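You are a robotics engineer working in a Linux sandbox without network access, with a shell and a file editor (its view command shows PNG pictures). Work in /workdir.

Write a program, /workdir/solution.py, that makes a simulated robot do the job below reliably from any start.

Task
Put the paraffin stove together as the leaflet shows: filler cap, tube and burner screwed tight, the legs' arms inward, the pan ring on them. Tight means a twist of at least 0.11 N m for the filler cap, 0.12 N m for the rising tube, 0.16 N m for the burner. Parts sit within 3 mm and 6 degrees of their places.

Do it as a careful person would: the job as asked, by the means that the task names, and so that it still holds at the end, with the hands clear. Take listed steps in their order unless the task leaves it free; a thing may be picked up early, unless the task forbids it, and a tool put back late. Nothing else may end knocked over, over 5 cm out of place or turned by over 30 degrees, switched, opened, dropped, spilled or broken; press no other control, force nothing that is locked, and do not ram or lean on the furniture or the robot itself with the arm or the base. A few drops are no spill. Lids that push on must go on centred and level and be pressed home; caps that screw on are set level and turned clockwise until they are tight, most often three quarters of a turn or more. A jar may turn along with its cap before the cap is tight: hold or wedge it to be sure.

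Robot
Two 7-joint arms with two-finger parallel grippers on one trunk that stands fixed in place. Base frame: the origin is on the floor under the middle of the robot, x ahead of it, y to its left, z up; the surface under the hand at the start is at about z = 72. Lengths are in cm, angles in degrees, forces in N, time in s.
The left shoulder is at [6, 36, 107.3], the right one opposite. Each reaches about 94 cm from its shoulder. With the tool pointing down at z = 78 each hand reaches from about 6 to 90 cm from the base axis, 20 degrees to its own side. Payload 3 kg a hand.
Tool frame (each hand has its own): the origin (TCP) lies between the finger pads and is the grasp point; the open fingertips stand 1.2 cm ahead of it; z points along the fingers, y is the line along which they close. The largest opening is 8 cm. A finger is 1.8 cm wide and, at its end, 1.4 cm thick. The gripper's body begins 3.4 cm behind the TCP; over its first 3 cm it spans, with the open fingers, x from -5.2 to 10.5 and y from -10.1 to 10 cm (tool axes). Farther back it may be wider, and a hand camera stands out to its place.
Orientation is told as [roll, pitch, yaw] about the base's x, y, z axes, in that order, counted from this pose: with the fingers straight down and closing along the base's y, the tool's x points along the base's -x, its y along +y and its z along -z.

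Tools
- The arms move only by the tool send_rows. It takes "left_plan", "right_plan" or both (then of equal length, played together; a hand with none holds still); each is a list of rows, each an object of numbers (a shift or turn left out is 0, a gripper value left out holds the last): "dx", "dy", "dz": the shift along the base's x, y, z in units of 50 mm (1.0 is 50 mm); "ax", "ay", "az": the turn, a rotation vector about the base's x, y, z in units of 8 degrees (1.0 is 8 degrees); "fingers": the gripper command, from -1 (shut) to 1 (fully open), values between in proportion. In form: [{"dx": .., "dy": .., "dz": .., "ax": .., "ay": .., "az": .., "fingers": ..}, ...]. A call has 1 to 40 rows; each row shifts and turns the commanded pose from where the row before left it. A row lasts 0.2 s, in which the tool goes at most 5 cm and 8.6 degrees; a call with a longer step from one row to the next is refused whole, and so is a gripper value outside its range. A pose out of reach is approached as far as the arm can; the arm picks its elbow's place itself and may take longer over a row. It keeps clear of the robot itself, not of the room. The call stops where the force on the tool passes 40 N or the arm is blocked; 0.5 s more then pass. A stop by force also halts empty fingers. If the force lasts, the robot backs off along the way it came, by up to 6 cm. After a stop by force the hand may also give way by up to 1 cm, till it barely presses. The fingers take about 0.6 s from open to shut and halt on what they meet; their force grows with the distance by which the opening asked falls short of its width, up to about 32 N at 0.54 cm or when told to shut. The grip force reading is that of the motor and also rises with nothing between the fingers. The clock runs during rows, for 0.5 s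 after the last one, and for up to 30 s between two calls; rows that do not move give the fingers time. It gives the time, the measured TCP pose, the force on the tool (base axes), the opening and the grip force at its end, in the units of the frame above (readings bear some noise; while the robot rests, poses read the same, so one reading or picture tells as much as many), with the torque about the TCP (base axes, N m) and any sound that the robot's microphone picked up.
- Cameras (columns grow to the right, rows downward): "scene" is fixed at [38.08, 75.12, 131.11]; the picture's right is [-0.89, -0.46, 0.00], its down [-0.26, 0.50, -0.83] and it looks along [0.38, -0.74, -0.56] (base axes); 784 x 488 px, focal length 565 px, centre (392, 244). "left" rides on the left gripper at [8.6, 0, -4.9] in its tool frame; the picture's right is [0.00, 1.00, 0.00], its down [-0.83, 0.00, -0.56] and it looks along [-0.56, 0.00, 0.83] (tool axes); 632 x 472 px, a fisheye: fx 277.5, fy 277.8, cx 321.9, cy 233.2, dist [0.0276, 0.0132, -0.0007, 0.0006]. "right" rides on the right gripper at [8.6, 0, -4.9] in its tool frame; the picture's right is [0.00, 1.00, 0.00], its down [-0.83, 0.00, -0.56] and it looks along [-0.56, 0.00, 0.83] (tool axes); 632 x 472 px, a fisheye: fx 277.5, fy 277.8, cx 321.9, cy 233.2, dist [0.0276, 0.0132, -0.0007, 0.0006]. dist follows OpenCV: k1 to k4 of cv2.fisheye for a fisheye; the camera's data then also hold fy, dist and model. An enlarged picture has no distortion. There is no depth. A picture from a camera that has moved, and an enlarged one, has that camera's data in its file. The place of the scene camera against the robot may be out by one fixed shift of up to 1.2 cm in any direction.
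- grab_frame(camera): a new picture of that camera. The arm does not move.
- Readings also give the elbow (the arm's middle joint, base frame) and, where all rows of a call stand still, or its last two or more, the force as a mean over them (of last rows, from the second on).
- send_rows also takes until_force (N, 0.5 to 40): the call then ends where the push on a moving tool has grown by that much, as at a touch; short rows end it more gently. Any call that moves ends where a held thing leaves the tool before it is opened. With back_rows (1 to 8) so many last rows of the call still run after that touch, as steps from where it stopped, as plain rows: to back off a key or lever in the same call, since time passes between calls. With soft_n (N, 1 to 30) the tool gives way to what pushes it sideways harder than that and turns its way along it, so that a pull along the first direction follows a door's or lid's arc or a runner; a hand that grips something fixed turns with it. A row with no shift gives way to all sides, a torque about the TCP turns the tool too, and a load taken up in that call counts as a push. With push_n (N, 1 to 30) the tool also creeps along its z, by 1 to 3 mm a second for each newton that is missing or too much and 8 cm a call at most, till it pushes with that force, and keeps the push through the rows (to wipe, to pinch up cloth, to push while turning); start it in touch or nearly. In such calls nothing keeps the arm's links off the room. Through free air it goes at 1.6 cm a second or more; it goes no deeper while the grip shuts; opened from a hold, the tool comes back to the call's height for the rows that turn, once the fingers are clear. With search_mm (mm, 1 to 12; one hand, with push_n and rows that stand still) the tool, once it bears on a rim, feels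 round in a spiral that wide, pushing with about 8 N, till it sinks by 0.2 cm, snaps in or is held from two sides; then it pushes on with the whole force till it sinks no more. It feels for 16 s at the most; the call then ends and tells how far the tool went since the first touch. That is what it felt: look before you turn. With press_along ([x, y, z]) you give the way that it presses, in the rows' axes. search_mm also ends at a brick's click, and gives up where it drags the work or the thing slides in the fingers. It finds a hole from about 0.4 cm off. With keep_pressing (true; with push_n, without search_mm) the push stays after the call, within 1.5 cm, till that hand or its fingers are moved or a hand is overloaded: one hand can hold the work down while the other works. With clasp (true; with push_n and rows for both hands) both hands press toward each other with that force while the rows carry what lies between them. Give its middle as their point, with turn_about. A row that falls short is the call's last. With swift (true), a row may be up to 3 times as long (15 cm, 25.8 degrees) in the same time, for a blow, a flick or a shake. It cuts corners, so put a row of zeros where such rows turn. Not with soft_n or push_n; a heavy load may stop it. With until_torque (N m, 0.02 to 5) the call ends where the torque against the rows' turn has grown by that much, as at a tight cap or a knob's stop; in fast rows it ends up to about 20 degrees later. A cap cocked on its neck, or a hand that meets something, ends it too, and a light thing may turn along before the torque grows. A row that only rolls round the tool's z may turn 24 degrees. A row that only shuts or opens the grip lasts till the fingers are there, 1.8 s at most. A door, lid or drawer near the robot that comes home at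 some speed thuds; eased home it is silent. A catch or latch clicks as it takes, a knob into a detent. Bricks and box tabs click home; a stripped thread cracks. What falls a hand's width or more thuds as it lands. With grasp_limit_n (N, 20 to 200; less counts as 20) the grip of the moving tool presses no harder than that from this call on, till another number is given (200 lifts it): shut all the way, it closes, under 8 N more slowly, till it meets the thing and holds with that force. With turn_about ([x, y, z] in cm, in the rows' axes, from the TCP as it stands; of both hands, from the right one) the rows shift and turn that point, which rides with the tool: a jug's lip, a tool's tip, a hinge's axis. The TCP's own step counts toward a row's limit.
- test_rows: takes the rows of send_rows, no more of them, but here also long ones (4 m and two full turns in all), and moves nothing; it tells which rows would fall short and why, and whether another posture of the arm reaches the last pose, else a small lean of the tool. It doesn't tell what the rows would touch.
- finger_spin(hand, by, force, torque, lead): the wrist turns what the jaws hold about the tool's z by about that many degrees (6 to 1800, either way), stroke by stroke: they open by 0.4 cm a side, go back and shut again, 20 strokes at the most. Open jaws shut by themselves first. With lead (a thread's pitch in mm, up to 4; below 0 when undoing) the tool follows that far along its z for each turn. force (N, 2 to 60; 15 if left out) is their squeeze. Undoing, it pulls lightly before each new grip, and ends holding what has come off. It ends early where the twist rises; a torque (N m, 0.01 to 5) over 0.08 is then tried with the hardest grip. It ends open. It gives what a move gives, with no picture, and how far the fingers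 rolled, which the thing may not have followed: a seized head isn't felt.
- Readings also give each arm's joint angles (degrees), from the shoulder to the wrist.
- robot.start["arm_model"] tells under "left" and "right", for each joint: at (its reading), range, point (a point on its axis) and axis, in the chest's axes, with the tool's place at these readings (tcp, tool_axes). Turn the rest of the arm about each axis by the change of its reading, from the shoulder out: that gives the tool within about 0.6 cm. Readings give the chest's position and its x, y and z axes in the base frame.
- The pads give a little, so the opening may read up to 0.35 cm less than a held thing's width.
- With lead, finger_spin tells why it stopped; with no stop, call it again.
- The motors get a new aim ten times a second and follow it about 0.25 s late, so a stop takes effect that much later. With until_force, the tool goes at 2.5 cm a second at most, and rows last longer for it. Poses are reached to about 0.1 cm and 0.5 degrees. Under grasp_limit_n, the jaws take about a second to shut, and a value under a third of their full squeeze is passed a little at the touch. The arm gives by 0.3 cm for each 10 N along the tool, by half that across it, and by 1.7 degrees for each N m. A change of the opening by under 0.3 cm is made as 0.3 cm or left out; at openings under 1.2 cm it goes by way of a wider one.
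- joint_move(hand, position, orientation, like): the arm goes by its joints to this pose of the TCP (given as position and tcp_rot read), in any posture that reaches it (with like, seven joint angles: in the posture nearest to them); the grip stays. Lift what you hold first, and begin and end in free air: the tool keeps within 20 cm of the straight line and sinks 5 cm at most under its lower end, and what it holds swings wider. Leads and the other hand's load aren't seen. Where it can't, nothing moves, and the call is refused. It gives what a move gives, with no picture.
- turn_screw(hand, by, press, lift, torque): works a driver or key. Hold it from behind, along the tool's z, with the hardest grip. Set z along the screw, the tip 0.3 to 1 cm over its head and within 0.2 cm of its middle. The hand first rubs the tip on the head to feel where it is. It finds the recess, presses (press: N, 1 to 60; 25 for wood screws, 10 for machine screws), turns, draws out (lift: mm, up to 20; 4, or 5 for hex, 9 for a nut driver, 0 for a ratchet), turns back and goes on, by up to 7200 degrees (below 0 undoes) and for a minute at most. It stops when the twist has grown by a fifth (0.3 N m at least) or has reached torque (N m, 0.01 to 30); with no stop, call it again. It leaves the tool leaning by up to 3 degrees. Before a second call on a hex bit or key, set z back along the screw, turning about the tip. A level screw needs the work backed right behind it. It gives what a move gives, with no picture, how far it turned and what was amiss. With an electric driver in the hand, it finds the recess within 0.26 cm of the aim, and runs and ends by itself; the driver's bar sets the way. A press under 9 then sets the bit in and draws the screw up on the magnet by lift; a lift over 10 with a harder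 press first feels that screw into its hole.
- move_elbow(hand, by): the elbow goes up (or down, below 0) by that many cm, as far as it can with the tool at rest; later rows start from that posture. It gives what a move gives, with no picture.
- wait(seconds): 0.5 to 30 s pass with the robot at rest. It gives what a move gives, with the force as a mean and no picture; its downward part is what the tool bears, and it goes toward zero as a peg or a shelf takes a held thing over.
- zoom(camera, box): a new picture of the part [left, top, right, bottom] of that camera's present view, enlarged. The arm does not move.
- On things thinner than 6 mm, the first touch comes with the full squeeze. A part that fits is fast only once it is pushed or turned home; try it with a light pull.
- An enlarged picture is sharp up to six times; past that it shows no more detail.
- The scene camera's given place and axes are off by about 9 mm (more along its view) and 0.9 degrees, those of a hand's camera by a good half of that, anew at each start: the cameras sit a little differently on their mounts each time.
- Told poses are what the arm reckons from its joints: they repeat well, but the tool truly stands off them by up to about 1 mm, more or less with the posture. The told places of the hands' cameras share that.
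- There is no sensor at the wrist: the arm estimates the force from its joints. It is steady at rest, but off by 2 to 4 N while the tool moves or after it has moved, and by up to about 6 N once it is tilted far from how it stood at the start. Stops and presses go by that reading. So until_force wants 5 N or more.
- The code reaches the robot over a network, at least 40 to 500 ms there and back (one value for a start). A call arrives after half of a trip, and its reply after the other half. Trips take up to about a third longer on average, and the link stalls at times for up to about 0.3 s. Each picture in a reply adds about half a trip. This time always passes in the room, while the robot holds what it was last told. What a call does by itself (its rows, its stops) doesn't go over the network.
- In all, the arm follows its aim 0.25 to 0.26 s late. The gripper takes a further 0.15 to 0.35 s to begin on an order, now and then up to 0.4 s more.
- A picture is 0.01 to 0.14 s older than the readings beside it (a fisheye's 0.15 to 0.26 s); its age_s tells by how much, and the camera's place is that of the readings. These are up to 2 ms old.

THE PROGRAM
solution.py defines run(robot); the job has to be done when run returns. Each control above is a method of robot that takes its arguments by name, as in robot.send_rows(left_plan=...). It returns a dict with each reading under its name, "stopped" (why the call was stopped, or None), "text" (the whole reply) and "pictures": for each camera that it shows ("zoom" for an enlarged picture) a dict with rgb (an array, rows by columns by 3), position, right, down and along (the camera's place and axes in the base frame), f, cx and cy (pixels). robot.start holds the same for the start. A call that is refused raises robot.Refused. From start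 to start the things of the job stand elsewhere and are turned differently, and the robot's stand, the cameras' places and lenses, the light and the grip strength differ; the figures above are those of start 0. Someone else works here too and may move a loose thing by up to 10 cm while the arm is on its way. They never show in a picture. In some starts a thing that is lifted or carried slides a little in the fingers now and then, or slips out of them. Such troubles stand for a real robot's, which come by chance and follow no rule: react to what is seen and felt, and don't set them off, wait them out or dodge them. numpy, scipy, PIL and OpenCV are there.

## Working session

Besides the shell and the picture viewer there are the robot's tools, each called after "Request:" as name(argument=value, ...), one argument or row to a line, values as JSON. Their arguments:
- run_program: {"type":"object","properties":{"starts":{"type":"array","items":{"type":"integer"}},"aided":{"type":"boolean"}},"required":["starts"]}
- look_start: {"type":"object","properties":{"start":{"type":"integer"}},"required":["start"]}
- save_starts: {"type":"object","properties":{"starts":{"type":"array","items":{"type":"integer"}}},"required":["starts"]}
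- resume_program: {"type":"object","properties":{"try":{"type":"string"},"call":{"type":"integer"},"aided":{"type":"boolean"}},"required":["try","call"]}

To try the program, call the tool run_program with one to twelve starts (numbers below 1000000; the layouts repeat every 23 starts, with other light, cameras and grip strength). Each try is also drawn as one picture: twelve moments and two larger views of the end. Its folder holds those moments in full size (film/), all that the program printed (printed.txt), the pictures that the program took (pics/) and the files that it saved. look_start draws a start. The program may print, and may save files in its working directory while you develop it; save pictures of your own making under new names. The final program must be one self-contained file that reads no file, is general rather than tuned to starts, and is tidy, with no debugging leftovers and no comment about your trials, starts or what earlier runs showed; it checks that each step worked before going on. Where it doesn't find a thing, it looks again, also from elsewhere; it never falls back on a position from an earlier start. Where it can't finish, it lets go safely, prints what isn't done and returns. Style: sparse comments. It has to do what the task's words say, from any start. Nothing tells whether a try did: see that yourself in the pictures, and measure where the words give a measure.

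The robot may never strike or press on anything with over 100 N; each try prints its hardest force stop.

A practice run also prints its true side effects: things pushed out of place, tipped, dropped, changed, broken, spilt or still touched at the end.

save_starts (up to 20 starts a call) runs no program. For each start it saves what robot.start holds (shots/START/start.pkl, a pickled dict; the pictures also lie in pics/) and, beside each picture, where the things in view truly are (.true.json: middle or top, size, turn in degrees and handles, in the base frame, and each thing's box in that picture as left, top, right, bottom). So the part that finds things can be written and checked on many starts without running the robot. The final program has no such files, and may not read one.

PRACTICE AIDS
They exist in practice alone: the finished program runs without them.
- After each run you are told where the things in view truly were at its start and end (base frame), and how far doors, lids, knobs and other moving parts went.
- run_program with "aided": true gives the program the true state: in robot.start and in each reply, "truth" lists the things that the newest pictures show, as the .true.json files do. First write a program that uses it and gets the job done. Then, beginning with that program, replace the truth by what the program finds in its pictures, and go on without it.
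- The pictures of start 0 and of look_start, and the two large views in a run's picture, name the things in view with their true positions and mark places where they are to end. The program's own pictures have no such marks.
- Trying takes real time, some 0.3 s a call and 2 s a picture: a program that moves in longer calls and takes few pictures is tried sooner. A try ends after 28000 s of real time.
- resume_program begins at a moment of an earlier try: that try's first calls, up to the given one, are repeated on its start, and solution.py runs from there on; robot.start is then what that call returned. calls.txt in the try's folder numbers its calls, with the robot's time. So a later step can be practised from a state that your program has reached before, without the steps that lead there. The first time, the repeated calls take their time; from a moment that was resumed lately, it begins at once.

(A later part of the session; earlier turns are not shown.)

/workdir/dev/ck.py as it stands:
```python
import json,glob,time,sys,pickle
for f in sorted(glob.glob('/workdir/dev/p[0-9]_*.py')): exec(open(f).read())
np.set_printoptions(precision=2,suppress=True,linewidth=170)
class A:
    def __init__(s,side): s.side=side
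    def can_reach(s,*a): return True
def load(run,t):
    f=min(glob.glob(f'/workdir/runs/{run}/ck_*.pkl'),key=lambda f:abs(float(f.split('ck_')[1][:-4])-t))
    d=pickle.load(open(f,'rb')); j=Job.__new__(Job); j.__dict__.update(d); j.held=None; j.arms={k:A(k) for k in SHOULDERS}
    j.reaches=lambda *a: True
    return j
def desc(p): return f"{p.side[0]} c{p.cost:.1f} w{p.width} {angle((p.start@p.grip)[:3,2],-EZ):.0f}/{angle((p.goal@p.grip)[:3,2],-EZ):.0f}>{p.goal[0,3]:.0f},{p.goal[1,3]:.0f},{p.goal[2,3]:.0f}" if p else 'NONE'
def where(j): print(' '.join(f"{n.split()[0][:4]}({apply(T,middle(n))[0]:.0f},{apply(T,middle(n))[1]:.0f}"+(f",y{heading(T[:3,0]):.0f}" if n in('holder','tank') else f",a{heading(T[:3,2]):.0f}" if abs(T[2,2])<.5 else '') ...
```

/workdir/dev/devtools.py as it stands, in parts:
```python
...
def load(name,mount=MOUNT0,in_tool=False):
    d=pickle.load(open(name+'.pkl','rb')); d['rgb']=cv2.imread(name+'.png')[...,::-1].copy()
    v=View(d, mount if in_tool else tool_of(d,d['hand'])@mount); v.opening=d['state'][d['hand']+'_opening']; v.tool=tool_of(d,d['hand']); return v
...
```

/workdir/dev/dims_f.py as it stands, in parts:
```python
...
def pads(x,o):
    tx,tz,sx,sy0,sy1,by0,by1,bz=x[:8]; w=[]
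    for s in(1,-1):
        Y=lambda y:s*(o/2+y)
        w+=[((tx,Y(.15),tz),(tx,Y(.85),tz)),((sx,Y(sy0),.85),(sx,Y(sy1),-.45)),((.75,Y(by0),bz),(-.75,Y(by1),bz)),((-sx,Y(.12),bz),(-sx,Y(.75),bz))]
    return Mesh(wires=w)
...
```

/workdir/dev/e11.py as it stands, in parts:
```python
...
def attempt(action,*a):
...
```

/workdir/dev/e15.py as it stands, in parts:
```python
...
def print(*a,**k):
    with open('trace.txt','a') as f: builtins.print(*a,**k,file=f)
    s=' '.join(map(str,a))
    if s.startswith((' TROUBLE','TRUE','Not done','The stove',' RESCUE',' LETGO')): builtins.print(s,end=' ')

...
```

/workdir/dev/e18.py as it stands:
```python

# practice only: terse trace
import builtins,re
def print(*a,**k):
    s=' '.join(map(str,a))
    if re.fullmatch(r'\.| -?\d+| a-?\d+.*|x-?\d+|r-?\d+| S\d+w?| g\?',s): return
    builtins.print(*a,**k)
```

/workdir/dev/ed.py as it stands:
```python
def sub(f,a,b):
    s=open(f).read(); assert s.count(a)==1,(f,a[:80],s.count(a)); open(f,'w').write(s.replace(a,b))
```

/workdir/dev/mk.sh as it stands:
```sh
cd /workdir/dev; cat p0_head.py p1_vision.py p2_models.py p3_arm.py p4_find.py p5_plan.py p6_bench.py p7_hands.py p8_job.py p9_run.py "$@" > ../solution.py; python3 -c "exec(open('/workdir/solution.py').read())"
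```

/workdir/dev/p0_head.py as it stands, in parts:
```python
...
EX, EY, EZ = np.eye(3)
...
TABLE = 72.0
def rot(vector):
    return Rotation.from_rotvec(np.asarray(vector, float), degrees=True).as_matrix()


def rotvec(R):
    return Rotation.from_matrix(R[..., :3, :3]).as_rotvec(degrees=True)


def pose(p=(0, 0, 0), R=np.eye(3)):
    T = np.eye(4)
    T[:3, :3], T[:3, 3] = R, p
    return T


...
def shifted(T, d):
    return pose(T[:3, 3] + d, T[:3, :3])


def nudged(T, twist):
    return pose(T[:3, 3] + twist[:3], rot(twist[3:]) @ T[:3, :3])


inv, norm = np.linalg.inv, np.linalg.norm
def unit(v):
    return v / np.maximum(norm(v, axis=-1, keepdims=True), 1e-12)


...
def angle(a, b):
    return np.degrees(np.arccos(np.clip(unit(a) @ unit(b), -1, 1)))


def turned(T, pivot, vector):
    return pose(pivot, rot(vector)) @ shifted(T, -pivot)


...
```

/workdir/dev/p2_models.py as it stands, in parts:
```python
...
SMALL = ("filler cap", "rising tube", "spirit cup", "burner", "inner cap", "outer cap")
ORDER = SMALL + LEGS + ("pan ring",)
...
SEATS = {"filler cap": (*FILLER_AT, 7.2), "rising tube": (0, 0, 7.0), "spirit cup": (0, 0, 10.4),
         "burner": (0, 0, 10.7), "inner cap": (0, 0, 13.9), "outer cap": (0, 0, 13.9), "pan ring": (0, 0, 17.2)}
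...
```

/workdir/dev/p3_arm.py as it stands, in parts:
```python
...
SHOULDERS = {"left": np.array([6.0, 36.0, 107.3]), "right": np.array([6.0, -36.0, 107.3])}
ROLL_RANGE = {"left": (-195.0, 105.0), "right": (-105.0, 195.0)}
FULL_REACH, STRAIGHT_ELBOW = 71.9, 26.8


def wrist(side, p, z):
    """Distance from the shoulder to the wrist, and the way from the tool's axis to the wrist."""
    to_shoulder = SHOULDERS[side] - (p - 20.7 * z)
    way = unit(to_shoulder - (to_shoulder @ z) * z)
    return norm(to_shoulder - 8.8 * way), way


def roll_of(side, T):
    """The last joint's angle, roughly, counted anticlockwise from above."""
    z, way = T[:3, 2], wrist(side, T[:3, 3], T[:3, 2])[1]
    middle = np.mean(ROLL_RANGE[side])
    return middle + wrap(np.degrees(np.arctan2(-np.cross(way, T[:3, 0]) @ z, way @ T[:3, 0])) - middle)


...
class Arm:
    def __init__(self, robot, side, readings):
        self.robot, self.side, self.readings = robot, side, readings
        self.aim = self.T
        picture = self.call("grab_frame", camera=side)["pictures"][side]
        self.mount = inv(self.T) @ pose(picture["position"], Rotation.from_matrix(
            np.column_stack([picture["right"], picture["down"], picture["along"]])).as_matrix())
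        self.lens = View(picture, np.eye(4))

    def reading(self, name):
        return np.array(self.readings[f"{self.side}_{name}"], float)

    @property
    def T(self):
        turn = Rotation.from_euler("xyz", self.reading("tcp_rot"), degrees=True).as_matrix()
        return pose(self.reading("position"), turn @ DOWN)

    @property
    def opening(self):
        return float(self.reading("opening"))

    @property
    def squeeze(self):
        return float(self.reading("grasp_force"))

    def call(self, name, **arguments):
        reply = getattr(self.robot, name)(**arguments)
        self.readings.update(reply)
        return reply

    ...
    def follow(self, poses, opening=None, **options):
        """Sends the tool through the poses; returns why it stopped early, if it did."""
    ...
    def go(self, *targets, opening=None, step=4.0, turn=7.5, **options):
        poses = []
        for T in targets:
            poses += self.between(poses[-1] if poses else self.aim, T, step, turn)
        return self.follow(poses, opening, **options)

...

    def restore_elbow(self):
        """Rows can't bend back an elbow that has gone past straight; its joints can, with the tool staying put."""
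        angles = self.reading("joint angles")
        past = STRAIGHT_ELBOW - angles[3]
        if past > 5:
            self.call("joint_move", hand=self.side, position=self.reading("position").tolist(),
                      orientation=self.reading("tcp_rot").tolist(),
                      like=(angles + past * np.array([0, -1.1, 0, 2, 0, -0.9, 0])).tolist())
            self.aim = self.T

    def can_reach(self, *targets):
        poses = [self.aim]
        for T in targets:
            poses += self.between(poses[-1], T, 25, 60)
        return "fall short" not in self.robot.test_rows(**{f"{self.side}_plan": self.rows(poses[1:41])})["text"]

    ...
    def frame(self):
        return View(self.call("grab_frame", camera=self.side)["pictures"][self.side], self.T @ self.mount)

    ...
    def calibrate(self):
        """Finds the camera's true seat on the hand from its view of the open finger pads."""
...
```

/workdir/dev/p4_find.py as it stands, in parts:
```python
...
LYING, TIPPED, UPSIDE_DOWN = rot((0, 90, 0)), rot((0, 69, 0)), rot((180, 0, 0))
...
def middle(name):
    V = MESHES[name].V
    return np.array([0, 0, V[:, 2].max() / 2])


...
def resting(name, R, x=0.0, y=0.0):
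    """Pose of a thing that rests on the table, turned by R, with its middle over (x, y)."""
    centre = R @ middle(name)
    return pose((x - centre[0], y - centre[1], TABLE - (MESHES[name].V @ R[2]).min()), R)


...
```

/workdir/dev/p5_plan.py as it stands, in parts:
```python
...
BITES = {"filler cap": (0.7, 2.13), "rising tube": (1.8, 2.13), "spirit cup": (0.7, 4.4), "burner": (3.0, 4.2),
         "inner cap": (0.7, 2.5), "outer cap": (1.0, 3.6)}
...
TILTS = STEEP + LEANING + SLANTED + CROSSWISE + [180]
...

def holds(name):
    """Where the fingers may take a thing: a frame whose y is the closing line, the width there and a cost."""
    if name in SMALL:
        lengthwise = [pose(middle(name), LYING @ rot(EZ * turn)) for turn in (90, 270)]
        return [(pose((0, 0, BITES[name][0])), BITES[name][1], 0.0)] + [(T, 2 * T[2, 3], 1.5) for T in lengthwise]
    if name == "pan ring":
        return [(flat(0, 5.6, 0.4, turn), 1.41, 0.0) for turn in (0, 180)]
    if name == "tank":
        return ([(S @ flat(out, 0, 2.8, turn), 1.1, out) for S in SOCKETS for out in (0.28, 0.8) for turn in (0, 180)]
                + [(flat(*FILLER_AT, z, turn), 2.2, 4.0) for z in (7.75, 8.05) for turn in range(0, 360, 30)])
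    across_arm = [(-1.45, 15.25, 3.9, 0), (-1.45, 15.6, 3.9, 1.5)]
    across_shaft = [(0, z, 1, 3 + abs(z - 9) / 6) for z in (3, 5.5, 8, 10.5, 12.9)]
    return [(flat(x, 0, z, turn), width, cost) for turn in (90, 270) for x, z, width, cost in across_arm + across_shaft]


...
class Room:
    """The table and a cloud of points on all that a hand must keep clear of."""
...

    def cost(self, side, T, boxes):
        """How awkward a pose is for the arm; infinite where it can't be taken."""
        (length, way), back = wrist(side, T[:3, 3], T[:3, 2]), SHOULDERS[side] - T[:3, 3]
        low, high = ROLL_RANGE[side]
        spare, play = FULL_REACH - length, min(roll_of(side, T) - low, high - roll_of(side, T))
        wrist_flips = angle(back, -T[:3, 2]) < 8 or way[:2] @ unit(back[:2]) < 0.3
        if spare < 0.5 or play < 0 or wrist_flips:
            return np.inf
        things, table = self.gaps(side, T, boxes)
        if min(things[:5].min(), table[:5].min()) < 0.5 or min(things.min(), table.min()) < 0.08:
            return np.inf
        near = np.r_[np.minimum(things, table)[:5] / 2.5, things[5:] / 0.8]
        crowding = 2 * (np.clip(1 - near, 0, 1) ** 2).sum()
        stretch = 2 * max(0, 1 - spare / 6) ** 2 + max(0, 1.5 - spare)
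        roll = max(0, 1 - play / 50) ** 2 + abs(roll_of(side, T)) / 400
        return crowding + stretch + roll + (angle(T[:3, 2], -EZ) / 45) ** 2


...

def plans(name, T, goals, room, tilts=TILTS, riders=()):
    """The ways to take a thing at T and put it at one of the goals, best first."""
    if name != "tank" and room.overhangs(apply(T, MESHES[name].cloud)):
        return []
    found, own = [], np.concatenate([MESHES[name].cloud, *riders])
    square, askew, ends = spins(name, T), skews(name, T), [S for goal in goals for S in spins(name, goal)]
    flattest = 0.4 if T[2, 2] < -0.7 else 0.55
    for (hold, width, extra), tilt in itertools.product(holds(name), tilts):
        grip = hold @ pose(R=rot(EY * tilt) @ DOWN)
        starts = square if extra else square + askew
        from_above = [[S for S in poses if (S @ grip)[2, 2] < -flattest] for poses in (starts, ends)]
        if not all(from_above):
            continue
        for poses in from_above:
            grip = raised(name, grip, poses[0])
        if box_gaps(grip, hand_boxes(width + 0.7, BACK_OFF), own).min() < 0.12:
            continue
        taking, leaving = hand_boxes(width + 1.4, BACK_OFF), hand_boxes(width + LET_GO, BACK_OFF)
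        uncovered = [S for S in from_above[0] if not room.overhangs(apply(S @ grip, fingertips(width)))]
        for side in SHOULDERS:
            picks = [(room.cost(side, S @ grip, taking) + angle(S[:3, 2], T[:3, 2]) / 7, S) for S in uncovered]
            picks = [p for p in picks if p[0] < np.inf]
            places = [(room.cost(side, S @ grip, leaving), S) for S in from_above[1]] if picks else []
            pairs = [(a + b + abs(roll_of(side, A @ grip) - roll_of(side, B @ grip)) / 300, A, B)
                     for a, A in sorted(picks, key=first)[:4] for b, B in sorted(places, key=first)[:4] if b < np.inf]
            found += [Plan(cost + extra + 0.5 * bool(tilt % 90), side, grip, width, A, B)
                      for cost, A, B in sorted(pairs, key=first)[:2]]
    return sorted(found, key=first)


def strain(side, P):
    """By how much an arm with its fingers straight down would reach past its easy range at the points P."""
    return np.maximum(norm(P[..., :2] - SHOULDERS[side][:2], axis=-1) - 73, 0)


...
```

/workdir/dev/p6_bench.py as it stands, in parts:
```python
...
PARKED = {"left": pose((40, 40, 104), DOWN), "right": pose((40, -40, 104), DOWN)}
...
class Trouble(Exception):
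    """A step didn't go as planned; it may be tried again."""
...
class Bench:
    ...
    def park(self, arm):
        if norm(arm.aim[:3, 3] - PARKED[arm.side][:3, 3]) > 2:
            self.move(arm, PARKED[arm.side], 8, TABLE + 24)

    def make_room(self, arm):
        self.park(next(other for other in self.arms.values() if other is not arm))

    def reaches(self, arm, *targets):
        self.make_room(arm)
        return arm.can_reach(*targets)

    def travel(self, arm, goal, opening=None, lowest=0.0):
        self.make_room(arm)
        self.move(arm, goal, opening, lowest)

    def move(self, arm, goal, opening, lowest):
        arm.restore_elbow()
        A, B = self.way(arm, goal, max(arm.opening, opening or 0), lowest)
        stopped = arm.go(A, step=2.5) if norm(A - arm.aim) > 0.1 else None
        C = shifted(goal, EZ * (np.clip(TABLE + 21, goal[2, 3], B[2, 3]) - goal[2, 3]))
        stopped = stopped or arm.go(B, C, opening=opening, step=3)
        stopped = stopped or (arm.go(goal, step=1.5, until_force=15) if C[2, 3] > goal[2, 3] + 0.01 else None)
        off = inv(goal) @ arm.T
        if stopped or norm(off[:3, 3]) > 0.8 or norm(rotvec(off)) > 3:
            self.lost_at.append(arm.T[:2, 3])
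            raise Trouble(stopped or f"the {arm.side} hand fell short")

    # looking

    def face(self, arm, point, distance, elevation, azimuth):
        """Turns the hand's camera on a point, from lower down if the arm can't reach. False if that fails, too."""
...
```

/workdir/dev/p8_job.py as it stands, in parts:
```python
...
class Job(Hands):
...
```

View /workdir/runs/096_start270/film.png

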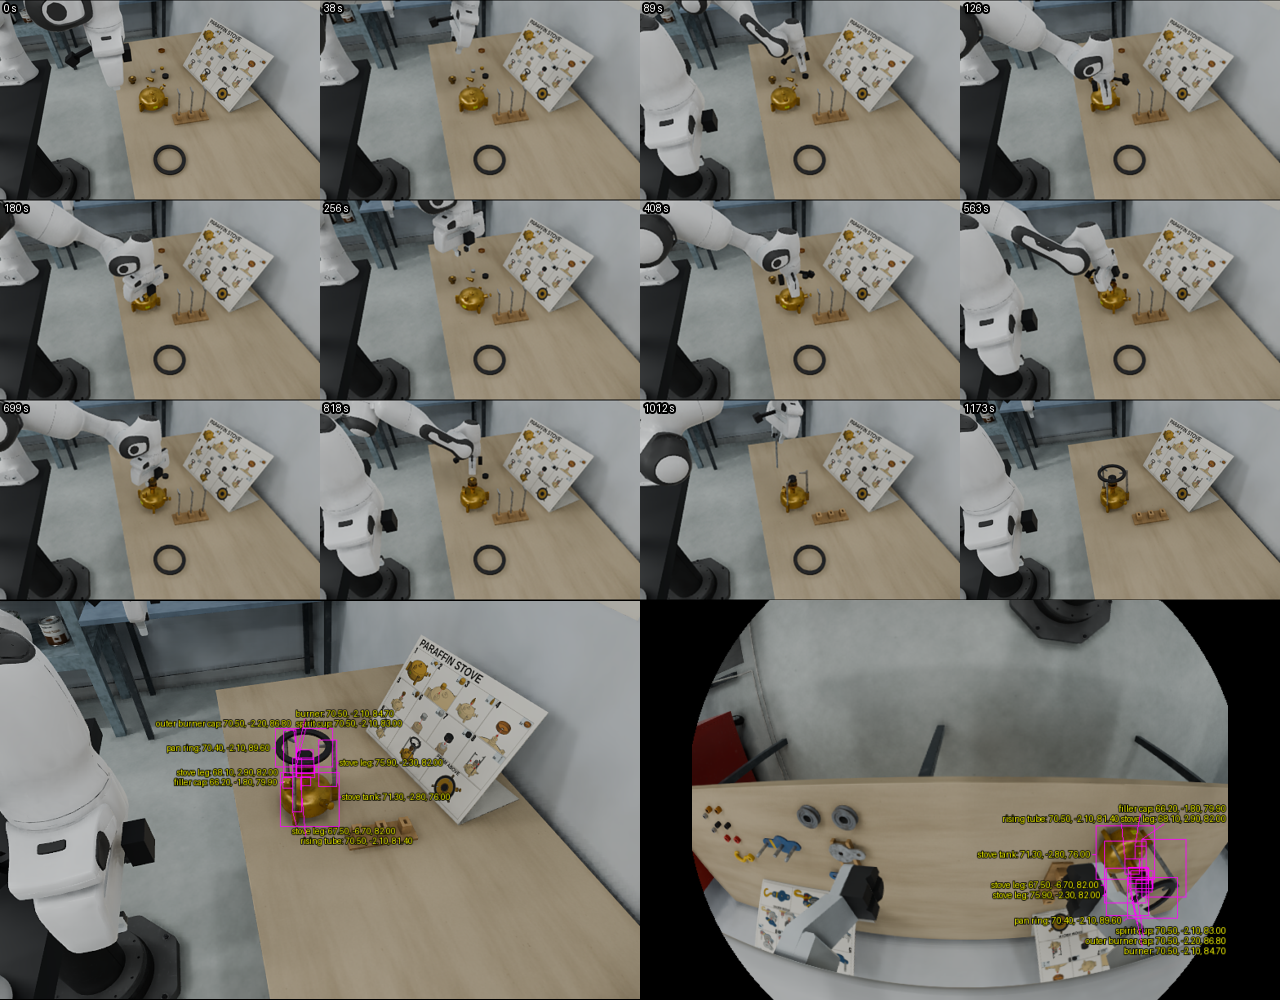

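```bash
cd /workdir/dev; cat > e33.py <<'EOF'
def run(robot):
    r=dict(robot.start)
    print(r['text'])
    a=Arm(robot,'right',r)
    print('roll',roll_of('right',a.T),'wrist',wrist('right',a.T[:3,3],a.T[:3,2]))
EOF
sh mk.sh dbg.py e33.py
```

```text
(no output)
```

Request:
resume_program(
  try="096_start270",
  call=662,
)

```text
start 270: the program ran to its end; ended at 1009 s after 1 calls; force stops 0; side effects: ps leg is still touched; picture: runs/098_start270/film.png
truly, at the start (base frame, cm): stove tank middle [70.3, -2.1, 76.0], turned 2.0 degrees; stove leg middle [78.7, -14.8, 80.8], turned -94.0 degrees; stove leg middle [84.2, -15.3, 80.8], turned -94.0 degrees; stove leg middle [89.6, -15.7, 80.8], turned -94.0 degrees; pan ring middle [69.0, -34.4, 72.4], turned -113.0 degrees; spirit cup middle [87.0, 41.5, 72.6], turned 72.0 degrees; inner burner cap middle [76.4, 21.6, 72.6], turned 120.0 degrees; outer burner cap middle [81.7, 14.9, 72.9], turned -125.0 degrees; filler cap middle [82.0, 22.8, 72.7], turned -171.0 degrees; rising tube middle [72.5, 14.4, 73.1], turned 135.0 degrees; burner middle [63.2, 15.1, 74.0], turned 41.0 degrees
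truly, at the end (base frame, cm): stove tank middle [71.3, -2.8, 76.0], turned -94.0 degrees; stove leg middle [67.5, -6.7, 82.0], turned -124.0 degrees; stove leg middle [75.9, -2.3, 82.0], turned -4.0 degrees; stove leg middle [67.9, 0.4, 97.7], turned 107.0 degrees; pan ring middle [69.0, -34.4, 72.4], turned -113.0 degrees; spirit cup middle [70.5, -2.1, 83.0], turned 18.0 degrees; inner burner cap middle [70.5, -2.1, 86.6], turned 105.0 degrees; outer burner cap middle [70.5, -2.2, 86.8], turned -140.0 degrees; filler cap middle [66.2, -1.8, 79.9], turned 63.0 degrees; rising tube middle [70.5, -2.1, 81.4], turned 56.0 degrees; burner middle [70.5, -2.1, 84.7], turned -20.0 degrees; leg holder middle [84.3, -16.8, 73.8], turned -94.0 degrees
time_s: 1008.9
left_position: [40.07, 39.88, 103.94]
left_tcp_rot: [0.0, -0.2, -0.2]
left_force: [0.3, -1.2, -0.4]
left_ft_torque: [0.21, -0.05, -0.14]
left_opening: 8.0
left_grasp_force: 0.1
left_joint angles: [-49.0, -45.6, 40.4, 155.5, 30.6, 65.6, -32.1]
left_elbow: [-1.89, 18.81, 133.92]
right_position: [68.08, 0.39, 104.95]
right_tcp_rot: [-0.5, 16.1, 17.0]
right_force: [0.6, -0.9, -2.7]
right_ft_torque: [0.07, 0.1, -0.13]
right_opening: 3.84
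right_grasp_force: 39.3
right_joint angles: [28.6, 59.0, 2.7, 27.2, 1.0, 109.5, 13.5]
right_elbow: [33.31, -20.69, 116.51]
right joints allow a turn about the tool's z of: [0.0, 0.0]
chest position: [0.03, -0.0, 107.29]
chest axes: [[1.0, 0.0, -0.0001], [0.0, 1.0, 0.0], [0.0001, 0.0, 1.0]]
roll -13.655236161470697 wrist (np.float64(71.94322648824605), array([-0.823, -0.499,  0.271]))
```

```bash
cd /workdir/dev; python3 - <<'EOF'
import pickle,glob,numpy as np
np.set_printoptions(precision=0,suppress=True,linewidth=170)
for f in sorted(glob.glob('/workdir/runs/*/joints.pkl')):
    J=pickle.load(open(f,'rb'))
    if not J: continue
    Q=np.array([j[3] for j in J])
    print(f.split('/')[3],len(J),'min',Q.min(0),'max',Q.max(0))
    last=-9
    for i,j in enumerate(J):
        if abs(j[3][4])>75 or j[3][5]<8:
            if i-last>6: print('   ',j[0],j[1],j[3],j[5][:3,3],(j[5][:3,2]*100)); last=i
EOF
```

```text
094_start398 555 min [-147.  -77.  -73.   25.  -58.  -31. -161.] max [ 73.  80. 147. 157.  55. 117.  84.]
    312.3 left [ -33.   60.   58.  113.   33.    4. -104.] [69. 11. 83.] [ 30. -73. -61.]
    323.6 left [ -40.   57.   60.  119.   32.    4. -105.] [68. 14. 84.] [ 30. -72. -62.]
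    921.7 left [ 56.  78. -62.  98. -57.   4. -41.] [78. 34. 77.] [ 69.  58. -44.]
    1011.8 left [ -4.  40.  31. 120.  11. -27. -30.] [70.  9. 90.] [ 68. -39. -62.]
    1023.9 left [ -8.  36.  33. 129.   8. -31. -28.] [67. 11. 91.] [ 68. -39. -62.]
094_start399 397 min [-141.  -46.  -17.   61.  -71.   32. -158.] max [ 33.  67. 136. 157.  39. 110.  86.]
094_start401 509 min [ -37.  -38.  -10.   39. -149.   18. -167.] max [ 34.  90.  71. 157.   5.  96. 119.]
    377.6 left [ -15.   47.   45.  109. -148.   22.  119.] [63.  1. 85.] [ 68. -39. -62.]
    388.3 left [ -28.   66.   58.  111. -149.   32.   99.] [63.  1. 81.] [ 68. -39. -62.]
094_start402 543 min [ -22.  -37.  -43.   52.  -37.  -22. -169.] max [ 69.  69.  40. 157.  38.  96.  80.]
    138.1 left [  4.  34.  10. 127.   5.   2. -24.] [64. 21. 78.] [ 27. -16. -95.]
    409.0 left [ 62.  50. -39. 116.   8. -18.  36.] [71.  9. 85.] [ 74.   0. -67.]
    421.1 left [ 67.  49. -41. 124.  12. -22.  35.] [67.  9. 84.] [ 75.  -0. -66.]
094_start405 549 min [ -55.  -38.  -20.   26.  -86.    2. -161.] max [ 37.  75.  64. 157.  22. 108.  83.]
    649.9 left [ 18.  44.  20. 106. -82.  46. -52.] [62.  3. 78.] [ 53.  31. -79.]
    661.2 left [ 16.  48.  19. 101. -85.  45. -52.] [65.  5. 75.] [ 53.  31. -79.]
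    975.9 left [ 18.  27.  -1. 122.  -1.   5.   2.] [69. 17. 88.] [ 42. -12. -90.]
    990.2 left [ 19.  21.  -2. 128.  -1.   5.   3.] [66. 17. 91.] [ 43. -12. -90.]
094_start413 467 min [-126.  -38.  -14.   42. -145.   20. -163.] max [ 38.  88. 125. 157.  79. 102.  94.]
    135.1 left [ 16.  39.   2. 115.  76.  30.  48.] [62. 14. 76.] [ 10. -57. -81.]
    290.1 right [  -4.   58.   42.   74.  -80.   38. -114.] [82. -2. 93.] [ 62.   4. -78.]
    304.4 right [   8.   87.   36.   43.  -82.   32. -119.] [85. -2. 74.] [ 61.   3. -79.]
    318.6 right [ -22.   72.   60.  101. -143.   31.   90.] [66.  4. 82.] [ 67.  43. -61.]
    897.6 right [ -32.   76.   76.   77.  -75.   78. -134.] [ 78. -21.  88.] [   5.   -1. -100.]
```

```bash
cd /workdir/dev; python3 - <<'EOF'
exec(open('ed.py').read())
sub('p3_arm.py','''FULL_REACH, STRAIGHT_ELBOW = 71.9, 26.8
''','''FULL_REACH, STRAIGHT_ELBOW = 71.9, 26.8
EASY_PLACE = {"left": [64.0, 22.0, 108.0], "right": [64.0, -22.0, 108.0]}
EASY_POSTURE = [12.0, 10.0, 0.0, 105.0, 0.0, 65.0, 12.0]
''')
sub('p3_arm.py','''        self.aim = self.T
        picture = self.call(''','''        self.aim, self.model = self.T, readings["arm_model"][side]
        picture = self.call(''')
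sub('p3_arm.py','''    def call(self, name, **arguments):
''','''    @property
    def angles(self):
        return self.reading("joint angles")

    def call(self, name, **arguments):
''')
sub('p3_arm.py','''    def restore_elbow(self):
        """Rows can't bend back an elbow that has gone past straight; its joints can, with the tool staying put."""
        angles = self.reading("joint angles")
        past = STRAIGHT_ELBOW - angles[3]
        if past > 5:
            self.call("joint_move", hand=self.side, position=self.reading("position").tolist(),
                      orientation=self.reading("tcp_rot").tolist(),
                      like=(angles + past * np.array([0, -1.1, 0, 2, 0, -0.9, 0])).tolist())
            self.aim = self.T
''','''    def shortfall(self, target):
        off = inv(target) @ self.T
        return f"the {self.side} hand fell short" if norm(off[:3, 3]) > 0.8 or norm(rotvec(off)) > 3 else None

    def restore_elbow(self):
        """Rows can't bend back an elbow that has gone past straight; its joints can, with the tool staying put."""
        past = STRAIGHT_ELBOW - self.angles[3]
        if past > 5:
            self.call("joint_move", hand=self.side, position=self.reading("position").tolist(),
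                      orientation=self.reading("tcp_rot").tolist(),
                      like=(self.angles + past * np.array([0, -1.1, 0, 2, 0, -0.9, 0])).tolist())
            self.aim = self.T

    def jammed(self):
        """Whether a joint is at its end."""
        return abs(self.angles[:, None] - self.model["range"]).min() < 2

    def posed(self, angles):
        """The tool's pose at these joint angles, in the chest's frame."""
        model, T = self.model, pose(self.model["tcp"], np.transpose(self.model["tool_axes"]))
        for k in reversed(range(len(angles))):
            T = turned(T, np.array(model["point"][k]), np.array(model["axis"][k]) * (angles[k] - model["at"][k]))
        return T

    def untangle(self):
        """Raises the tool by shoulder and elbow alone, then takes the arm to an easy posture by its joints."""
        angles, poses = self.angles, [self.aim]
        for _ in range(int(EASY_PLACE[self.side][2] - self.aim[2, 3])):
            before = self.posed(angles)
            J = np.transpose([(self.posed(angles + joint) - before)[:3, 3] for joint in np.eye(7)[:4]])
            angles[:4] += J.T @ inv(J @ J.T + 0.002 * np.eye(3)) @ EZ
            after = self.posed(angles)
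            poses.append(nudged(poses[-1], np.r_[(after - before)[:3, 3], rotvec(after @ inv(before))]))
        if not self.follow(poses, until_force=15):
            self.call("joint_move", hand=self.side, position=EASY_PLACE[self.side], orientation=[0.0, 0.0, 0.0],
                      like=EASY_POSTURE)
            self.aim = self.T
''')
sub('p6_bench.py','''        stopped = arm.go(A, step=2.5) if norm(A - arm.aim) > 0.1 else None
        C = shifted(goal, EZ * (np.clip(TABLE + 21, goal[2, 3], B[2, 3]) - goal[2, 3]))
        stopped = stopped or arm.go(B, C, opening=opening, step=3)
        stopped = stopped or (arm.go(goal, step=1.5, until_force=15) if C[2, 3] > goal[2, 3] + 0.01 else None)
        off = inv(goal) @ arm.T
        if stopped or norm(off[:3, 3]) > 0.8 or norm(rotvec(off)) > 3:
            self.lost_at.append(arm.T[:2, 3])
            raise Trouble(stopped or f"the {arm.side} hand fell short")
''','''        C = shifted(goal, EZ * (np.clip(TABLE + 21, goal[2, 3], B[2, 3]) - goal[2, 3]))
        stopped = norm(A - arm.aim) > 0.1 and (arm.go(A, step=2.5) or arm.jammed() and arm.shortfall(A))
        stopped = stopped or arm.go(B, C, opening=opening, step=3)
        stopped = stopped or C[2, 3] > goal[2, 3] + 0.01 and arm.go(goal, step=1.5, until_force=15)
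        stopped = stopped or arm.shortfall(goal)
        if stopped:
            self.lost_at.append(arm.T[:2, 3])
            if arm.jammed():
                arm.untangle()
            raise Trouble(stopped)
''')
sub('p6_bench.py','''        self.make_room(arm)
        return arm.can_reach(*targets)
''','''        self.make_room(arm)
        wrist_flipped = abs(arm.angles[4]) > 90
        if wrist_flipped and not self.held:
            self.park(arm)
        return arm.can_reach(*targets)
''')
sub('p5_plan.py','''def holds(name):
    """Where the fingers may take a thing: a frame whose y is the closing line, the width there and a cost."""
    if name in SMALL:
        lengthwise = [pose(middle(name), LYING @ rot(EZ * turn)) for turn in (90, 270)]
        return [(pose((0, 0, BITES[name][0])), BITES[name][1], 0.0)] + [(T, 2 * T[2, 3], 1.5) for T in lengthwise]
''','''def holds(name, far):
    """Where the fingers may take a thing: a frame whose y is the closing line, the width there and a cost."""
    if name in SMALL:
        (height, width), offsets = BITES[name], (0, -0.6, 0.6, -1.1, 1.1) if far else (0,)
        lengthwise = [pose(middle(name), LYING @ rot(EZ * turn)) for turn in (90, 270)]
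        return [(pose((x, 0, height)), width, 4 * x * x) for x in offsets] + [(T, 2 * T[2, 3], 1.5) for T in lengthwise]
''')
sub('p5_plan.py','''    for (hold, width, extra), tilt in itertools.product(holds(name), tilts):
''','''    far = min(strain(side, T[:3, 3]) for side in SHOULDERS) > 12
    for (hold, width, extra), tilt in itertools.product(holds(name, far), tilts):
''')
EOF
awk 'length>120' p*.py; grep -n "holds(" p*.py; cat p2_models.py; sed -n 1,60p p4_find.py
```

```text
p5_plan.py:18:def holds(name, far):
p5_plan.py:128:    for (hold, width, extra), tilt in itertools.product(holds(name, far), tilts):
# ---------------------------------------------------------------- shapes of the things

SOCKET_RADIUS, SOCKET_FLOOR, SOCKET_TOP, SOCKET_ANGLES = 7.04, 2.0, 5.0, (90, 210, 330)
FILLER_AT, DOME_TOP = (0.0, -4.3), 6.5


def tank_mesh():
    dome = [(4.45 + 1.74 * np.cos(t), 4.27 + 2.0 * np.sin(t)) for t in np.linspace(0, 1.3, 7)]
    pump = [(0, 0), (0.9, 0), (0.9, 1.25), (1.04, 1.25), (1.04, 2.06), (0.2, 2.06), (0.2, 3.2),
            (0.9, 3.34), (0.9, 3.55), (0, 3.8)]
    neck = [(0, 5.3), (1.1, 5.3), (1.1, 7.2), (0.48, 7.2), (0.48, 7.92), (0.4, 8.1), (0, 8.1)]
    socket = [(0.82, 0.52, 0), (0.855, 0.555, SOCKET_TOP), (0.72, 0.42, SOCKET_TOP), (0.57, 0.27, 4.7)]
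    return Mesh(
        lathe([(0, 1.54), (6.265, 1.54), (6.265, 1.7), (6.19, 1.9)] + dome + [(0, DOME_TOP)]),
        lathe([(0, 6), (1.2, 6), (1.2, 7.0), (0.385, 7.0), (0.385, 7.85), (0.29, 8.0), (0, 8.0)], 24),
        lathe(neck, 24, pose((*FILLER_AT, 0))),
        lathe(pump, 20, flat(0, 0, 0, 30) @ pose((5.6, 0, 4.65), rot((0, 68, 0)))),
        *[stack(socket, flat(0, 0, 0, a) @ pose((SOCKET_RADIUS, 0, 0))) for a in SOCKET_ANGLES])


def pad_edges(opening):
    lines = []
    for side in (1, -1):
        for ends in (((0.741, 0.15, 1.083), (0.741, 0.85, 1.083)), ((0.865, 0.954, 0.85), (0.865, 0.954, -0.45)),
                     ((0.78, 0.811, -0.584), (-0.72, 0.811, -0.584)), ((-0.807, 0.12, -0.584), (-0.807, 0.75, -0.584))):
            lines.append([(x, side * (opening / 2 + y), z) for x, y, z in ends])
    return Mesh(wires=lines)


def finger_faces(opening):
    """Slightly oversized fingers and palm, as what hides things from the hand's camera."""
    solids = [box((-2.2, -10.2, -10), (2.2, 10.2, -3.3))]
    for side in (1, -1):
        for low, high in (((-0.95, -0.04, -0.66), (0.95, 1.6, 1.3)), ((-1.0, 0.75, -1.6), (1.0, 2.4, -0.5)),
                          ((-1.1, 1.2, -3.4), (1.1, 2.9, -1.5))):
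            y = sorted(side * (opening / 2 + v) for v in (low[1], high[1]))
            solids.append(box((low[0], y[0], low[2]), (high[0], y[1], high[2])))
    return Mesh(*solids).faces_at(np.eye(4))


PROFILES = {
    "filler cap": (12, [(0, 1.0), (0.52, 1.0), (0.52, 0), (1.1, 0), (1.1, 1.2), (0.8, 1.4), (0, 1.4)]),
    "rising tube": (12, [(0, 1.2), (0.43, 1.2), (0.43, 0.08), (0.52, 0), (1.1, 0), (1.1, 2.2), (0.75, 2.4), (0.75, 3.2),
                         (0.9, 3.2), (0.9, 3.4), (0.385, 3.4), (0.385, 4.5), (0.29, 4.7), (0, 4.7)]),
    "spirit cup": (48, [(0.45, 0), (2.0, 0), (2.2, 0.2), (2.2, 1.2), (2.05, 1.2), (2.05, 0.5), (2.02, 0.4),
                        (1.95, 0.33), (1.85, 0.3), (0.45, 0.3), (0.45, 0)]),
    "burner": (48, [(0, 1.2), (0.43, 1.2), (0.43, 0), (1.3, 0), (1.3, 1.6), (2.1, 2.1), (2.1, 3.2), (0.8, 3.2),
                    (0.8, 3.85), (0.65, 4.0), (0, 4.0)]),
    "inner cap": (48, [(0, 1.0), (0.9, 1.0), (0.9, 0), (1.25, 0), (1.25, 1.15), (1.1, 1.3), (0, 1.3)]),
    "outer cap": (48, [(0, 1.0), (1.44, 0), (1.8, 0), (1.8, 1.55), (1.4, 1.8), (0, 1.8)]),
    "pan ring": (48, [(4.8, 0), (6.2, 0), (6.2, 0.77), (4.8, 0.77), (4.8, 0)]),
}
MESHES = {name: Mesh(lathe(profile, sides)) for name, (sides, profile) in PROFILES.items()}
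MESHES["tank"] = tank_mesh()
LEGS = ("first leg", "second leg", "third leg")
MESHES.update(dict.fromkeys(LEGS, Mesh(sheet([(-0.5, 14.1), (-0.5, 0), (0.5, 0), (0.5, 16), (-0.1, 16), (-0.5, 15.5),
                                              (-0.5, 15.2), (-3.4, 15.2), (-3.4, 14.7)], 0.2), short_edges=3.0)))
LEG_TOP = np.array([-1.2, 0, 15.0])
LEG_ARM, LEG_SHAFT = np.linspace((-3.2, 0, 15.2), (0.3, 0, 15.2), 8), np.linspace((0, 0, 0.4), (0, 0, 15.6), 16)
SLOTS = [pose((0, y, 0.8)) for y in (-5.5, 0, 5.5)]
SLOT_WALLS = [(1.4, 1.1, 0), (1.4, 1.1, 2.8), (0.68, 0.38, 2.8), (0.57, 0.27, 2.5)]
MESHES["holder"] = Mesh(box((-3, -8, 0), (3, 8, 0.8)), *[stack(SLOT_WALLS, T) for T in SLOTS])

SMALL = ("filler cap", "rising tube", "spirit cup", "burner", "inner cap", "outer cap")
ORDER = SMALL + LEGS + ("pan ring",)
SOCKETS = [flat(0, 0, 0, a) @ pose((SOCKET_RADIUS, 0, SOCKET_FLOOR)) for a in SOCKET_ANGLES]
SEATS = {"filler cap": (*FILLER_AT, 7.2), "rising tube": (0, 0, 7.0), "spirit cup": (0, 0, 10.4),
         "burner": (0, 0, 10.7), "inner cap": (0, 0, 13.9), "outer cap": (0, 0, 13.9), "pan ring": (0, 0, 17.2)}
TINTS = {"inner cap": "cool", "outer cap": "dark", "pan ring": "dark", **dict.fromkeys(LEGS, "cool")}


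# ---------------------------------------------------------------- finding things on the table

CELL = 0.25
GRID = np.stack(np.meshgrid(np.arange(44, 108, CELL), np.arange(-60, 66, CELL), TABLE, indexing="ij"), -1)[:, :, 0]
LYING, TIPPED, UPSIDE_DOWN = rot((0, 90, 0)), rot((0, 69, 0)), rot((180, 0, 0))
CIRCLE = rot(np.outer(np.arange(0, 360, 20), EZ))[..., 0]


def middle(name):
    V = MESHES[name].V
    return np.array([0, 0, V[:, 2].max() / 2])


def hoop(name):
    """A circle of points within a round part."""
    return middle(name) + (MESHES[name].V[:, 0].max() - 0.35) * CIRCLE


def resting(name, R, x=0.0, y=0.0):
    """Pose of a thing that rests on the table, turned by R, with its middle over (x, y)."""
    centre = R @ middle(name)
    return pose((x - centre[0], y - centre[1], TABLE - (MESHES[name].V @ R[2]).min()), R)


def postures(name, fallen):
    """The ways in which a thing may rest, each as the list of its headings."""
    def headings(R, span, step):
        return [rot(EZ * a) @ R for a in range(0, span, step)]

    if name == "tank":
        return [headings(np.eye(3), 360, 4)]
    if name == "holder":
        return [headings(np.eye(3), 180, 6)]
    if name in LEGS:
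        return [headings(rot((side, 0, 0)), 360, 4) for side in (90, -90) if fallen]
    ways = [[np.eye(3)]]
    if name in SMALL and (fallen or name == "rising tube"):
        ways.append(headings(LYING, 360, 15))
    if fallen and name == "burner":
        ways.append(headings(TIPPED, 360, 15))
    if fallen and name not in ("rising tube", "burner", "pan ring"):
        ways.append([UPSIDE_DOWN])
    return ways


def way_up(name, T, view):
    """The black cap has the same edges either way up: only the darkness of its hollow tells which it is."""
    if name != "outer cap" or abs(T[2, 2]) < 0.9:
        return T
    top = apply(T, middle(name)) + middle(name)
    within, rim = view.sample(view.project(top + np.multiply.outer((1.05, 1.6), CIRCLE))).mean(-1)
    return resting(name, UPSIDE_DOWN if np.percentile(within, 20) < 0.5 * np.median(rim) else np.eye(3), *top[:2])


def disc(radius):
    return cv2.getStructuringElement(cv2.MORPH_ELLIPSE, (2 * int(radius) + 1,) * 2)


def grown(mask, radius):
    return cv2.dilate(mask, disc(radius))
```

```bash
cd /workdir/dev; cp old/v61/p5_plan.py p5_plan.py; python3 - <<'EOF'
exec(open('ed.py').read())
sub('p5_plan.py','''def plans(name, T, goals, room, tilts=TILTS, riders=()):
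''','''def shallow(grip, T, by):
    """A slanted grip, drawn back level so that the thing at T is taken by the tips of the pads."""
    return shifted(grip, -by * unit((T @ grip)[:3, 2] * (1, 1, 0)) @ T[:3, :3])


def plans(name, T, goals, room, tilts=TILTS, riders=()):
''')
sub('p5_plan.py','''    for (hold, width, extra), tilt in itertools.product(holds(name), tilts):
''','''    far = name in SMALL and min(strain(side, T[:3, 3]) for side in SHOULDERS) > 11
    for (hold, width, extra), tilt, short in itertools.product(holds(name), tilts, (0, 0.6, 1.1) if far else (0,)):
''')
sub('p5_plan.py','''        for poses in from_above:
            grip = raised''','''        grip, extra = shallow(grip, from_above[0][0], short), extra + 5 * short ** 2
        for poses in from_above:
            grip = raised''')
EOF
awk 'length>120' p*.py
cat > e34.py <<'EOF'
# practice only: resumes a clean run without a checkpoint
import glob
_J=Job.__init__
def init2(b,robot):
    if 'arm_model' not in robot.start: robot.start['arm_model']=pickle.load(open(glob.glob('/workdir/runs/*/arm_model.pkl')[0],'rb'))
    _J(b,robot)
Job.__init__=init2
EOF
cat > e35.py <<'EOF'
def restore(b,start):
    Job.calibrate(b)
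    for n in ORDER[:3]: b.mounted[n]=pose(SEATS[n])
    b.tight={'filler cap','rising tube'}
    u=b.undone
    b.undone=lambda: [] if 'burner' in b.mounted else u()
EOF
sh mk.sh dbg.py e11.py e18.py e34.py e35.py; tail -3 /workdir/runs/096_start269/calls.txt
python3 - <<'EOF'
exec(open('/workdir/dev/ck.py').read())
room=Room(np.array([[60,0,80.],[60,1,80]]))
for name in SMALL:
  out=[]
  for R in [np.eye(3)]+([rot(EZ*a)@LYING for a in (0,45,90,180)] if name=='rising tube' else []):
    last=None
    for x in np.arange(90,98,0.25):
        T=resting(name,R,x,37.2); p=plans(name,T,[resting(name,R,75,37)],room)
        if p: last=x,desc(p[0])
    out.append(last)
  print(name,out)
EOF
```

```text
457 588.3 s zoom
458 588.5 s zoom
459 593.2 s send_rows
filler cap [(np.float64(94.5), 'l c13.3 w2.13 42/42>75,37,72')]
rising tube [(np.float64(94.75), 'l c15.5 w2.13 48/48>75,37,72'), (np.float64(95.25), 'l c16.6 w2.13 48/48>73,37,73'), (np.float64(94.75), 'l c17.8 w2.13 48/48>73,35,73'), (np.float64(94.5), 'l c15.3 w4.7 42/42>75,35,73'), (np.float64(94.0), 'l c13.8 w2.13 42/42>77,37,73')]
spirit cup [(np.float64(94.5), 'l c12.8 w4.4 42/42>75,37,72')]
burner [(np.float64(95.0), 'l c12.2 w4.2 48/48>75,37,72')]
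inner cap [(np.float64(94.5), 'l c12.8 w2.5 42/42>75,37,72')]
outer cap [(np.float64(94.5), 'l c12.8 w3.6 42/42>75,37,72')]
```

```bash
cd /workdir/dev; python3 - <<'EOF'
exec(open('ed.py').read())
sub('p5_plan.py','''    def cost(self, side, T, boxes):
''','''    def cost(self, side, T, boxes, reserve=0.5):
''')
sub('p5_plan.py','''        if spare < 0.5 or play''','''        if spare < reserve or play''')
sub('p5_plan.py','''        grip, extra = shallow(grip, from_above[0][0], short), extra + 5 * short ** 2
''','''        grip, extra, reserve = shallow(grip, from_above[0][0], short), extra + 3 * short ** 2, 0.5 - 0.4 * short
''')
sub('p5_plan.py','''            picks = [(room.cost(side, S @ grip, taking) + angle(S[:3, 2], T[:3, 2]) / 7, S) for S in uncovered]
''','''            picks = [(room.cost(side, S @ grip, taking, reserve) + angle(S[:3, 2], T[:3, 2]) / 7, S) for S in uncovered]
''')
EOF
awk 'length>120' p*.py
sh mk.sh dbg.py e11.py e18.py e34.py e35.py
python3 - <<'EOF'
exec(open('/workdir/dev/ck.py').read())
room=Room(np.array([[60,0,80.],[60,1,80]]))
for name in ['burner']:
    R=np.eye(3)
    for x in np.arange(92,98,0.25):
        T=resting(name,R,x,37.2); p=plans(name,T,[resting(name,R,75,37)],room)
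        if p: print(x,desc(p[0]),(p[0].start@p[0].grip)[:3,3])
EOF
```

```text
92.0 l c3.6 w4.2 36/36>75,37,72 [92.  37.2 75. ]
92.25 l c3.7 w4.2 36/36>75,37,72 [92.25 37.2  75.  ]
92.5 l c4.0 w4.2 36/36>75,37,72 [92.5 37.2 75. ]
92.75 l c4.1 w4.2 42/42>75,37,72 [92.75 37.2  75.  ]
93.0 l c4.4 w4.2 42/42>75,37,72 [93.  37.2 75. ]
93.25 l c4.8 w4.2 42/42>75,37,72 [93.25 37.2  75.  ]
93.5 l c5.1 w4.2 42/42>75,37,72 [93.5 37.2 75. ]
93.75 l c5.5 w4.2 42/42>75,37,72 [93.75 37.2  75.  ]
94.0 l c6.1 w4.2 42/42>75,37,72 [93.42 37.04 75.  ]
94.25 l c6.5 w4.2 42/42>75,37,72 [93.67 37.04 75.  ]
94.5 l c6.8 w4.2 42/42>75,37,72 [93.92 37.04 75.  ]
94.75 l c7.6 w4.2 48/48>75,37,72 [94.17 37.04 75.  ]
95.0 l c8.7 w4.2 48/48>75,37,72 [94.4 37.2 75. ]
95.25 l c9.8 w4.2 42/42>75,37,72 [94.19 36.92 75.  ]
95.5 l c10.6 w4.2 48/48>75,37,72 [94.44 36.92 75.  ]
```

Request:
resume_program(
  try="096_start269",
  call=459,
  aided=true,
)

```text
start 269: the program ran to its end; ended at 680 s after 61 calls; force stops 0; side effects: none; picture: runs/099_start269/film.png
truly, at the start (base frame, cm): stove tank middle [77.1, -0.6, 76.0], turned 36.0 degrees; stove leg middle [67.7, -15.5, 80.8], turned -90.0 degrees; stove leg middle [73.2, -15.5, 80.8], turned -90.0 degrees; stove leg middle [78.7, -15.5, 80.8], turned -90.0 degrees; pan ring middle [70.7, -34.2, 72.4], turned 161.0 degrees; spirit cup middle [81.5, 25.8, 72.6], turned -169.0 degrees; inner burner cap middle [69.0, 21.4, 72.6], turned -41.0 degrees; outer burner cap middle [63.8, 14.3, 72.9], turned -97.0 degrees; filler cap middle [58.1, 14.4, 72.7], turned -90.0 degrees; rising tube middle [77.4, 43.1, 73.1], turned -146.0 degrees; burner middle [86.8, 36.1, 74.0], turned -60.0 degrees; leg holder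 middle [73.5, -17.0, 73.8], turned -90.0 degrees
truly, at the end (base frame, cm): stove tank middle [66.4, 3.8, 76.0], turned -15.0 degrees; stove leg middle [67.7, -15.5, 80.8], turned -90.0 degrees; stove leg middle [73.2, -15.5, 80.8], turned -90.0 degrees; stove leg middle [78.7, -15.5, 80.8], turned -90.0 degrees; pan ring middle [70.7, -34.2, 72.4], turned 161.0 degrees; spirit cup middle [65.5, 3.1, 83.0], turned 161.0 degrees; inner burner cap middle [69.0, 21.4, 72.6], turned -41.0 degrees; outer burner cap middle [63.8, 14.3, 72.9], turned -97.0 degrees; filler cap middle [64.4, -1.0, 79.9], turned -111.0 degrees; rising tube middle [65.5, 3.2, 81.4], turned 122.0 degrees; burner middle [65.5, 3.2, 85.2], turned -30.0 degrees

[647] burner l c10 42/42>66,3,83 L96 H88 C93The stove is assembled.
TRUE bur(-1,0,5)t0
```

```bash
cd /workdir/dev; cat > e35.py <<'EOF'
def restore(b,start):
    a=b.arms['left']
    c=a.call
    def call(name,**k):
        r=c(name,**k)
        if name in('send_rows','joint_move'): builtins.print(name,r['time_s'],a.T[:3,3],r['left_tcp_rot'],a.angles,r['stopped'],extra(r))
        return r
    a.call=call
    builtins.print(a.posed(a.angles)[:3,3]+EZ*107.3,a.T[:3,3],rotvec(a.posed(a.angles)@inv(a.T)))
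    attempt(b.reaches,a,PARKED['left']); attempt(b.park,a)
    a.call=c
    Job.calibrate(b)
    b.mounted['filler cap']=pose(SEATS['filler cap']); b.mounted['rising tube']=pose(np.array(SEATS['rising tube'])+EZ*.5)
    b.tight={'filler cap'}
    u=b.undone
    b.undone=lambda: [] if 'rising tube' in b.tight else u()
EOF
sh mk.sh dbg.py e11.py e18.py e34.py e35.py
```

```text
(no output)
```

Request:
resume_program(
  try="096_start266",
  call=268,
  aided=true,
)

```text
start 266: the program ran to its end; ended at 732 s after 192 calls; force stops 0; side effects: none; picture: runs/100_start266/film.png
truly, at the start (base frame, cm): stove tank middle [81.1, 17.9, 76.0], turned -14.0 degrees; stove leg middle [72.5, -7.3, 80.8], turned -116.0 degrees; stove leg middle [77.4, -9.6, 80.8], turned -116.0 degrees; stove leg middle [82.4, -12.0, 80.8], turned -116.0 degrees; pan ring middle [86.5, -34.8, 72.4], turned -111.0 degrees; spirit cup middle [63.0, 7.6, 72.6], turned -56.0 degrees; inner burner cap middle [81.3, 32.6, 72.6], turned -154.0 degrees; outer burner cap middle [75.7, 34.8, 72.9], turned -148.0 degrees; filler cap middle [72.8, -22.0, 72.7], turned -56.0 degrees; rising tube middle [57.6, 16.2, 73.1], turned -158.0 degrees; burner middle [82.9, 40.9, 74.0], turned 81.0 degrees; leg holder middle [77.0, -11.1, 73.8], turned -116.0 degrees
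truly, at the end (base frame, cm): stove tank middle [69.2, 10.2, 76.0], turned -51.0 degrees; stove leg middle [72.5, -7.3, 80.8], turned -116.0 degrees; stove leg middle [77.4, -9.6, 80.8], turned -116.0 degrees; stove leg middle [82.4, -12.0, 80.8], turned -116.0 degrees; pan ring middle [86.5, -34.8, 72.4], turned -111.0 degrees; spirit cup middle [59.1, -6.0, 72.6], turned -71.0 degrees; inner burner cap middle [81.3, 32.6, 72.6], turned -154.0 degrees; outer burner cap middle [75.7, 34.8, 72.9], turned -148.0 degrees; filler cap middle [64.8, 7.4, 79.9], turned -64.0 degrees; rising tube middle [68.1, 10.1, 81.4], turned 105.0 degrees; burner middle [82.9, 40.9, 74.0], turned 81.0 degrees
[65.422 13.613 86.089] [65.39 13.64 86.1 ] [ 0.064 -0.051 -0.019]
send_rows 441.4 [ 65.38  13.65 104.02] [0.5, -51.8, -58.0] [ -22.9   31.    33.1   97.8 -130.3  -32.8   86.3] None ["left joints allow a turn about the tool's z of: [320.0, -30.0]"]
send_rows 443.4 [ 58.1   21.15 103.92] [-6.3, -37.9, -37.8] [ -33.4   15.2   38.9  111.5 -147.3  -32.8  118.1] None ['left hand out of reach, approached as far as the arm can: row 4 (row 4: joint 6, 7 at its end (1 is at the shoulder); short by 0.8 cm and 2.0 degrees)', "left joints allow a turn about the tool's z of: [340.0, 0.0]"]
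send_rows 446.0 [ 58.09  21.06 107.87] [1.5, -39.7, -42.7] [ -32.9    8.4   38.4  111.9 -146.9  -32.7  118. ] None ["left joints allow a turn about the tool's z of: [340.0, 0.0]"]
joint_move 450.4 [ 64.03  22.05 108.02] [-0.2, 0.0, -0.1] [ 12.    8.    1.5 106.9   0.   65.   13.5] None []
 TROUBLE[450] left hand fell short;send_rows 453.6 [ 39.93  40.03 104.04] [0.2, 0.0, 0.0] [  3.4 -36.   -9.9 157.   -7.   58.8  -1. ] None ["left joints allow a turn about the tool's z of: [250.0, -180.0]"]
The stove is assembled.
TRUE
```

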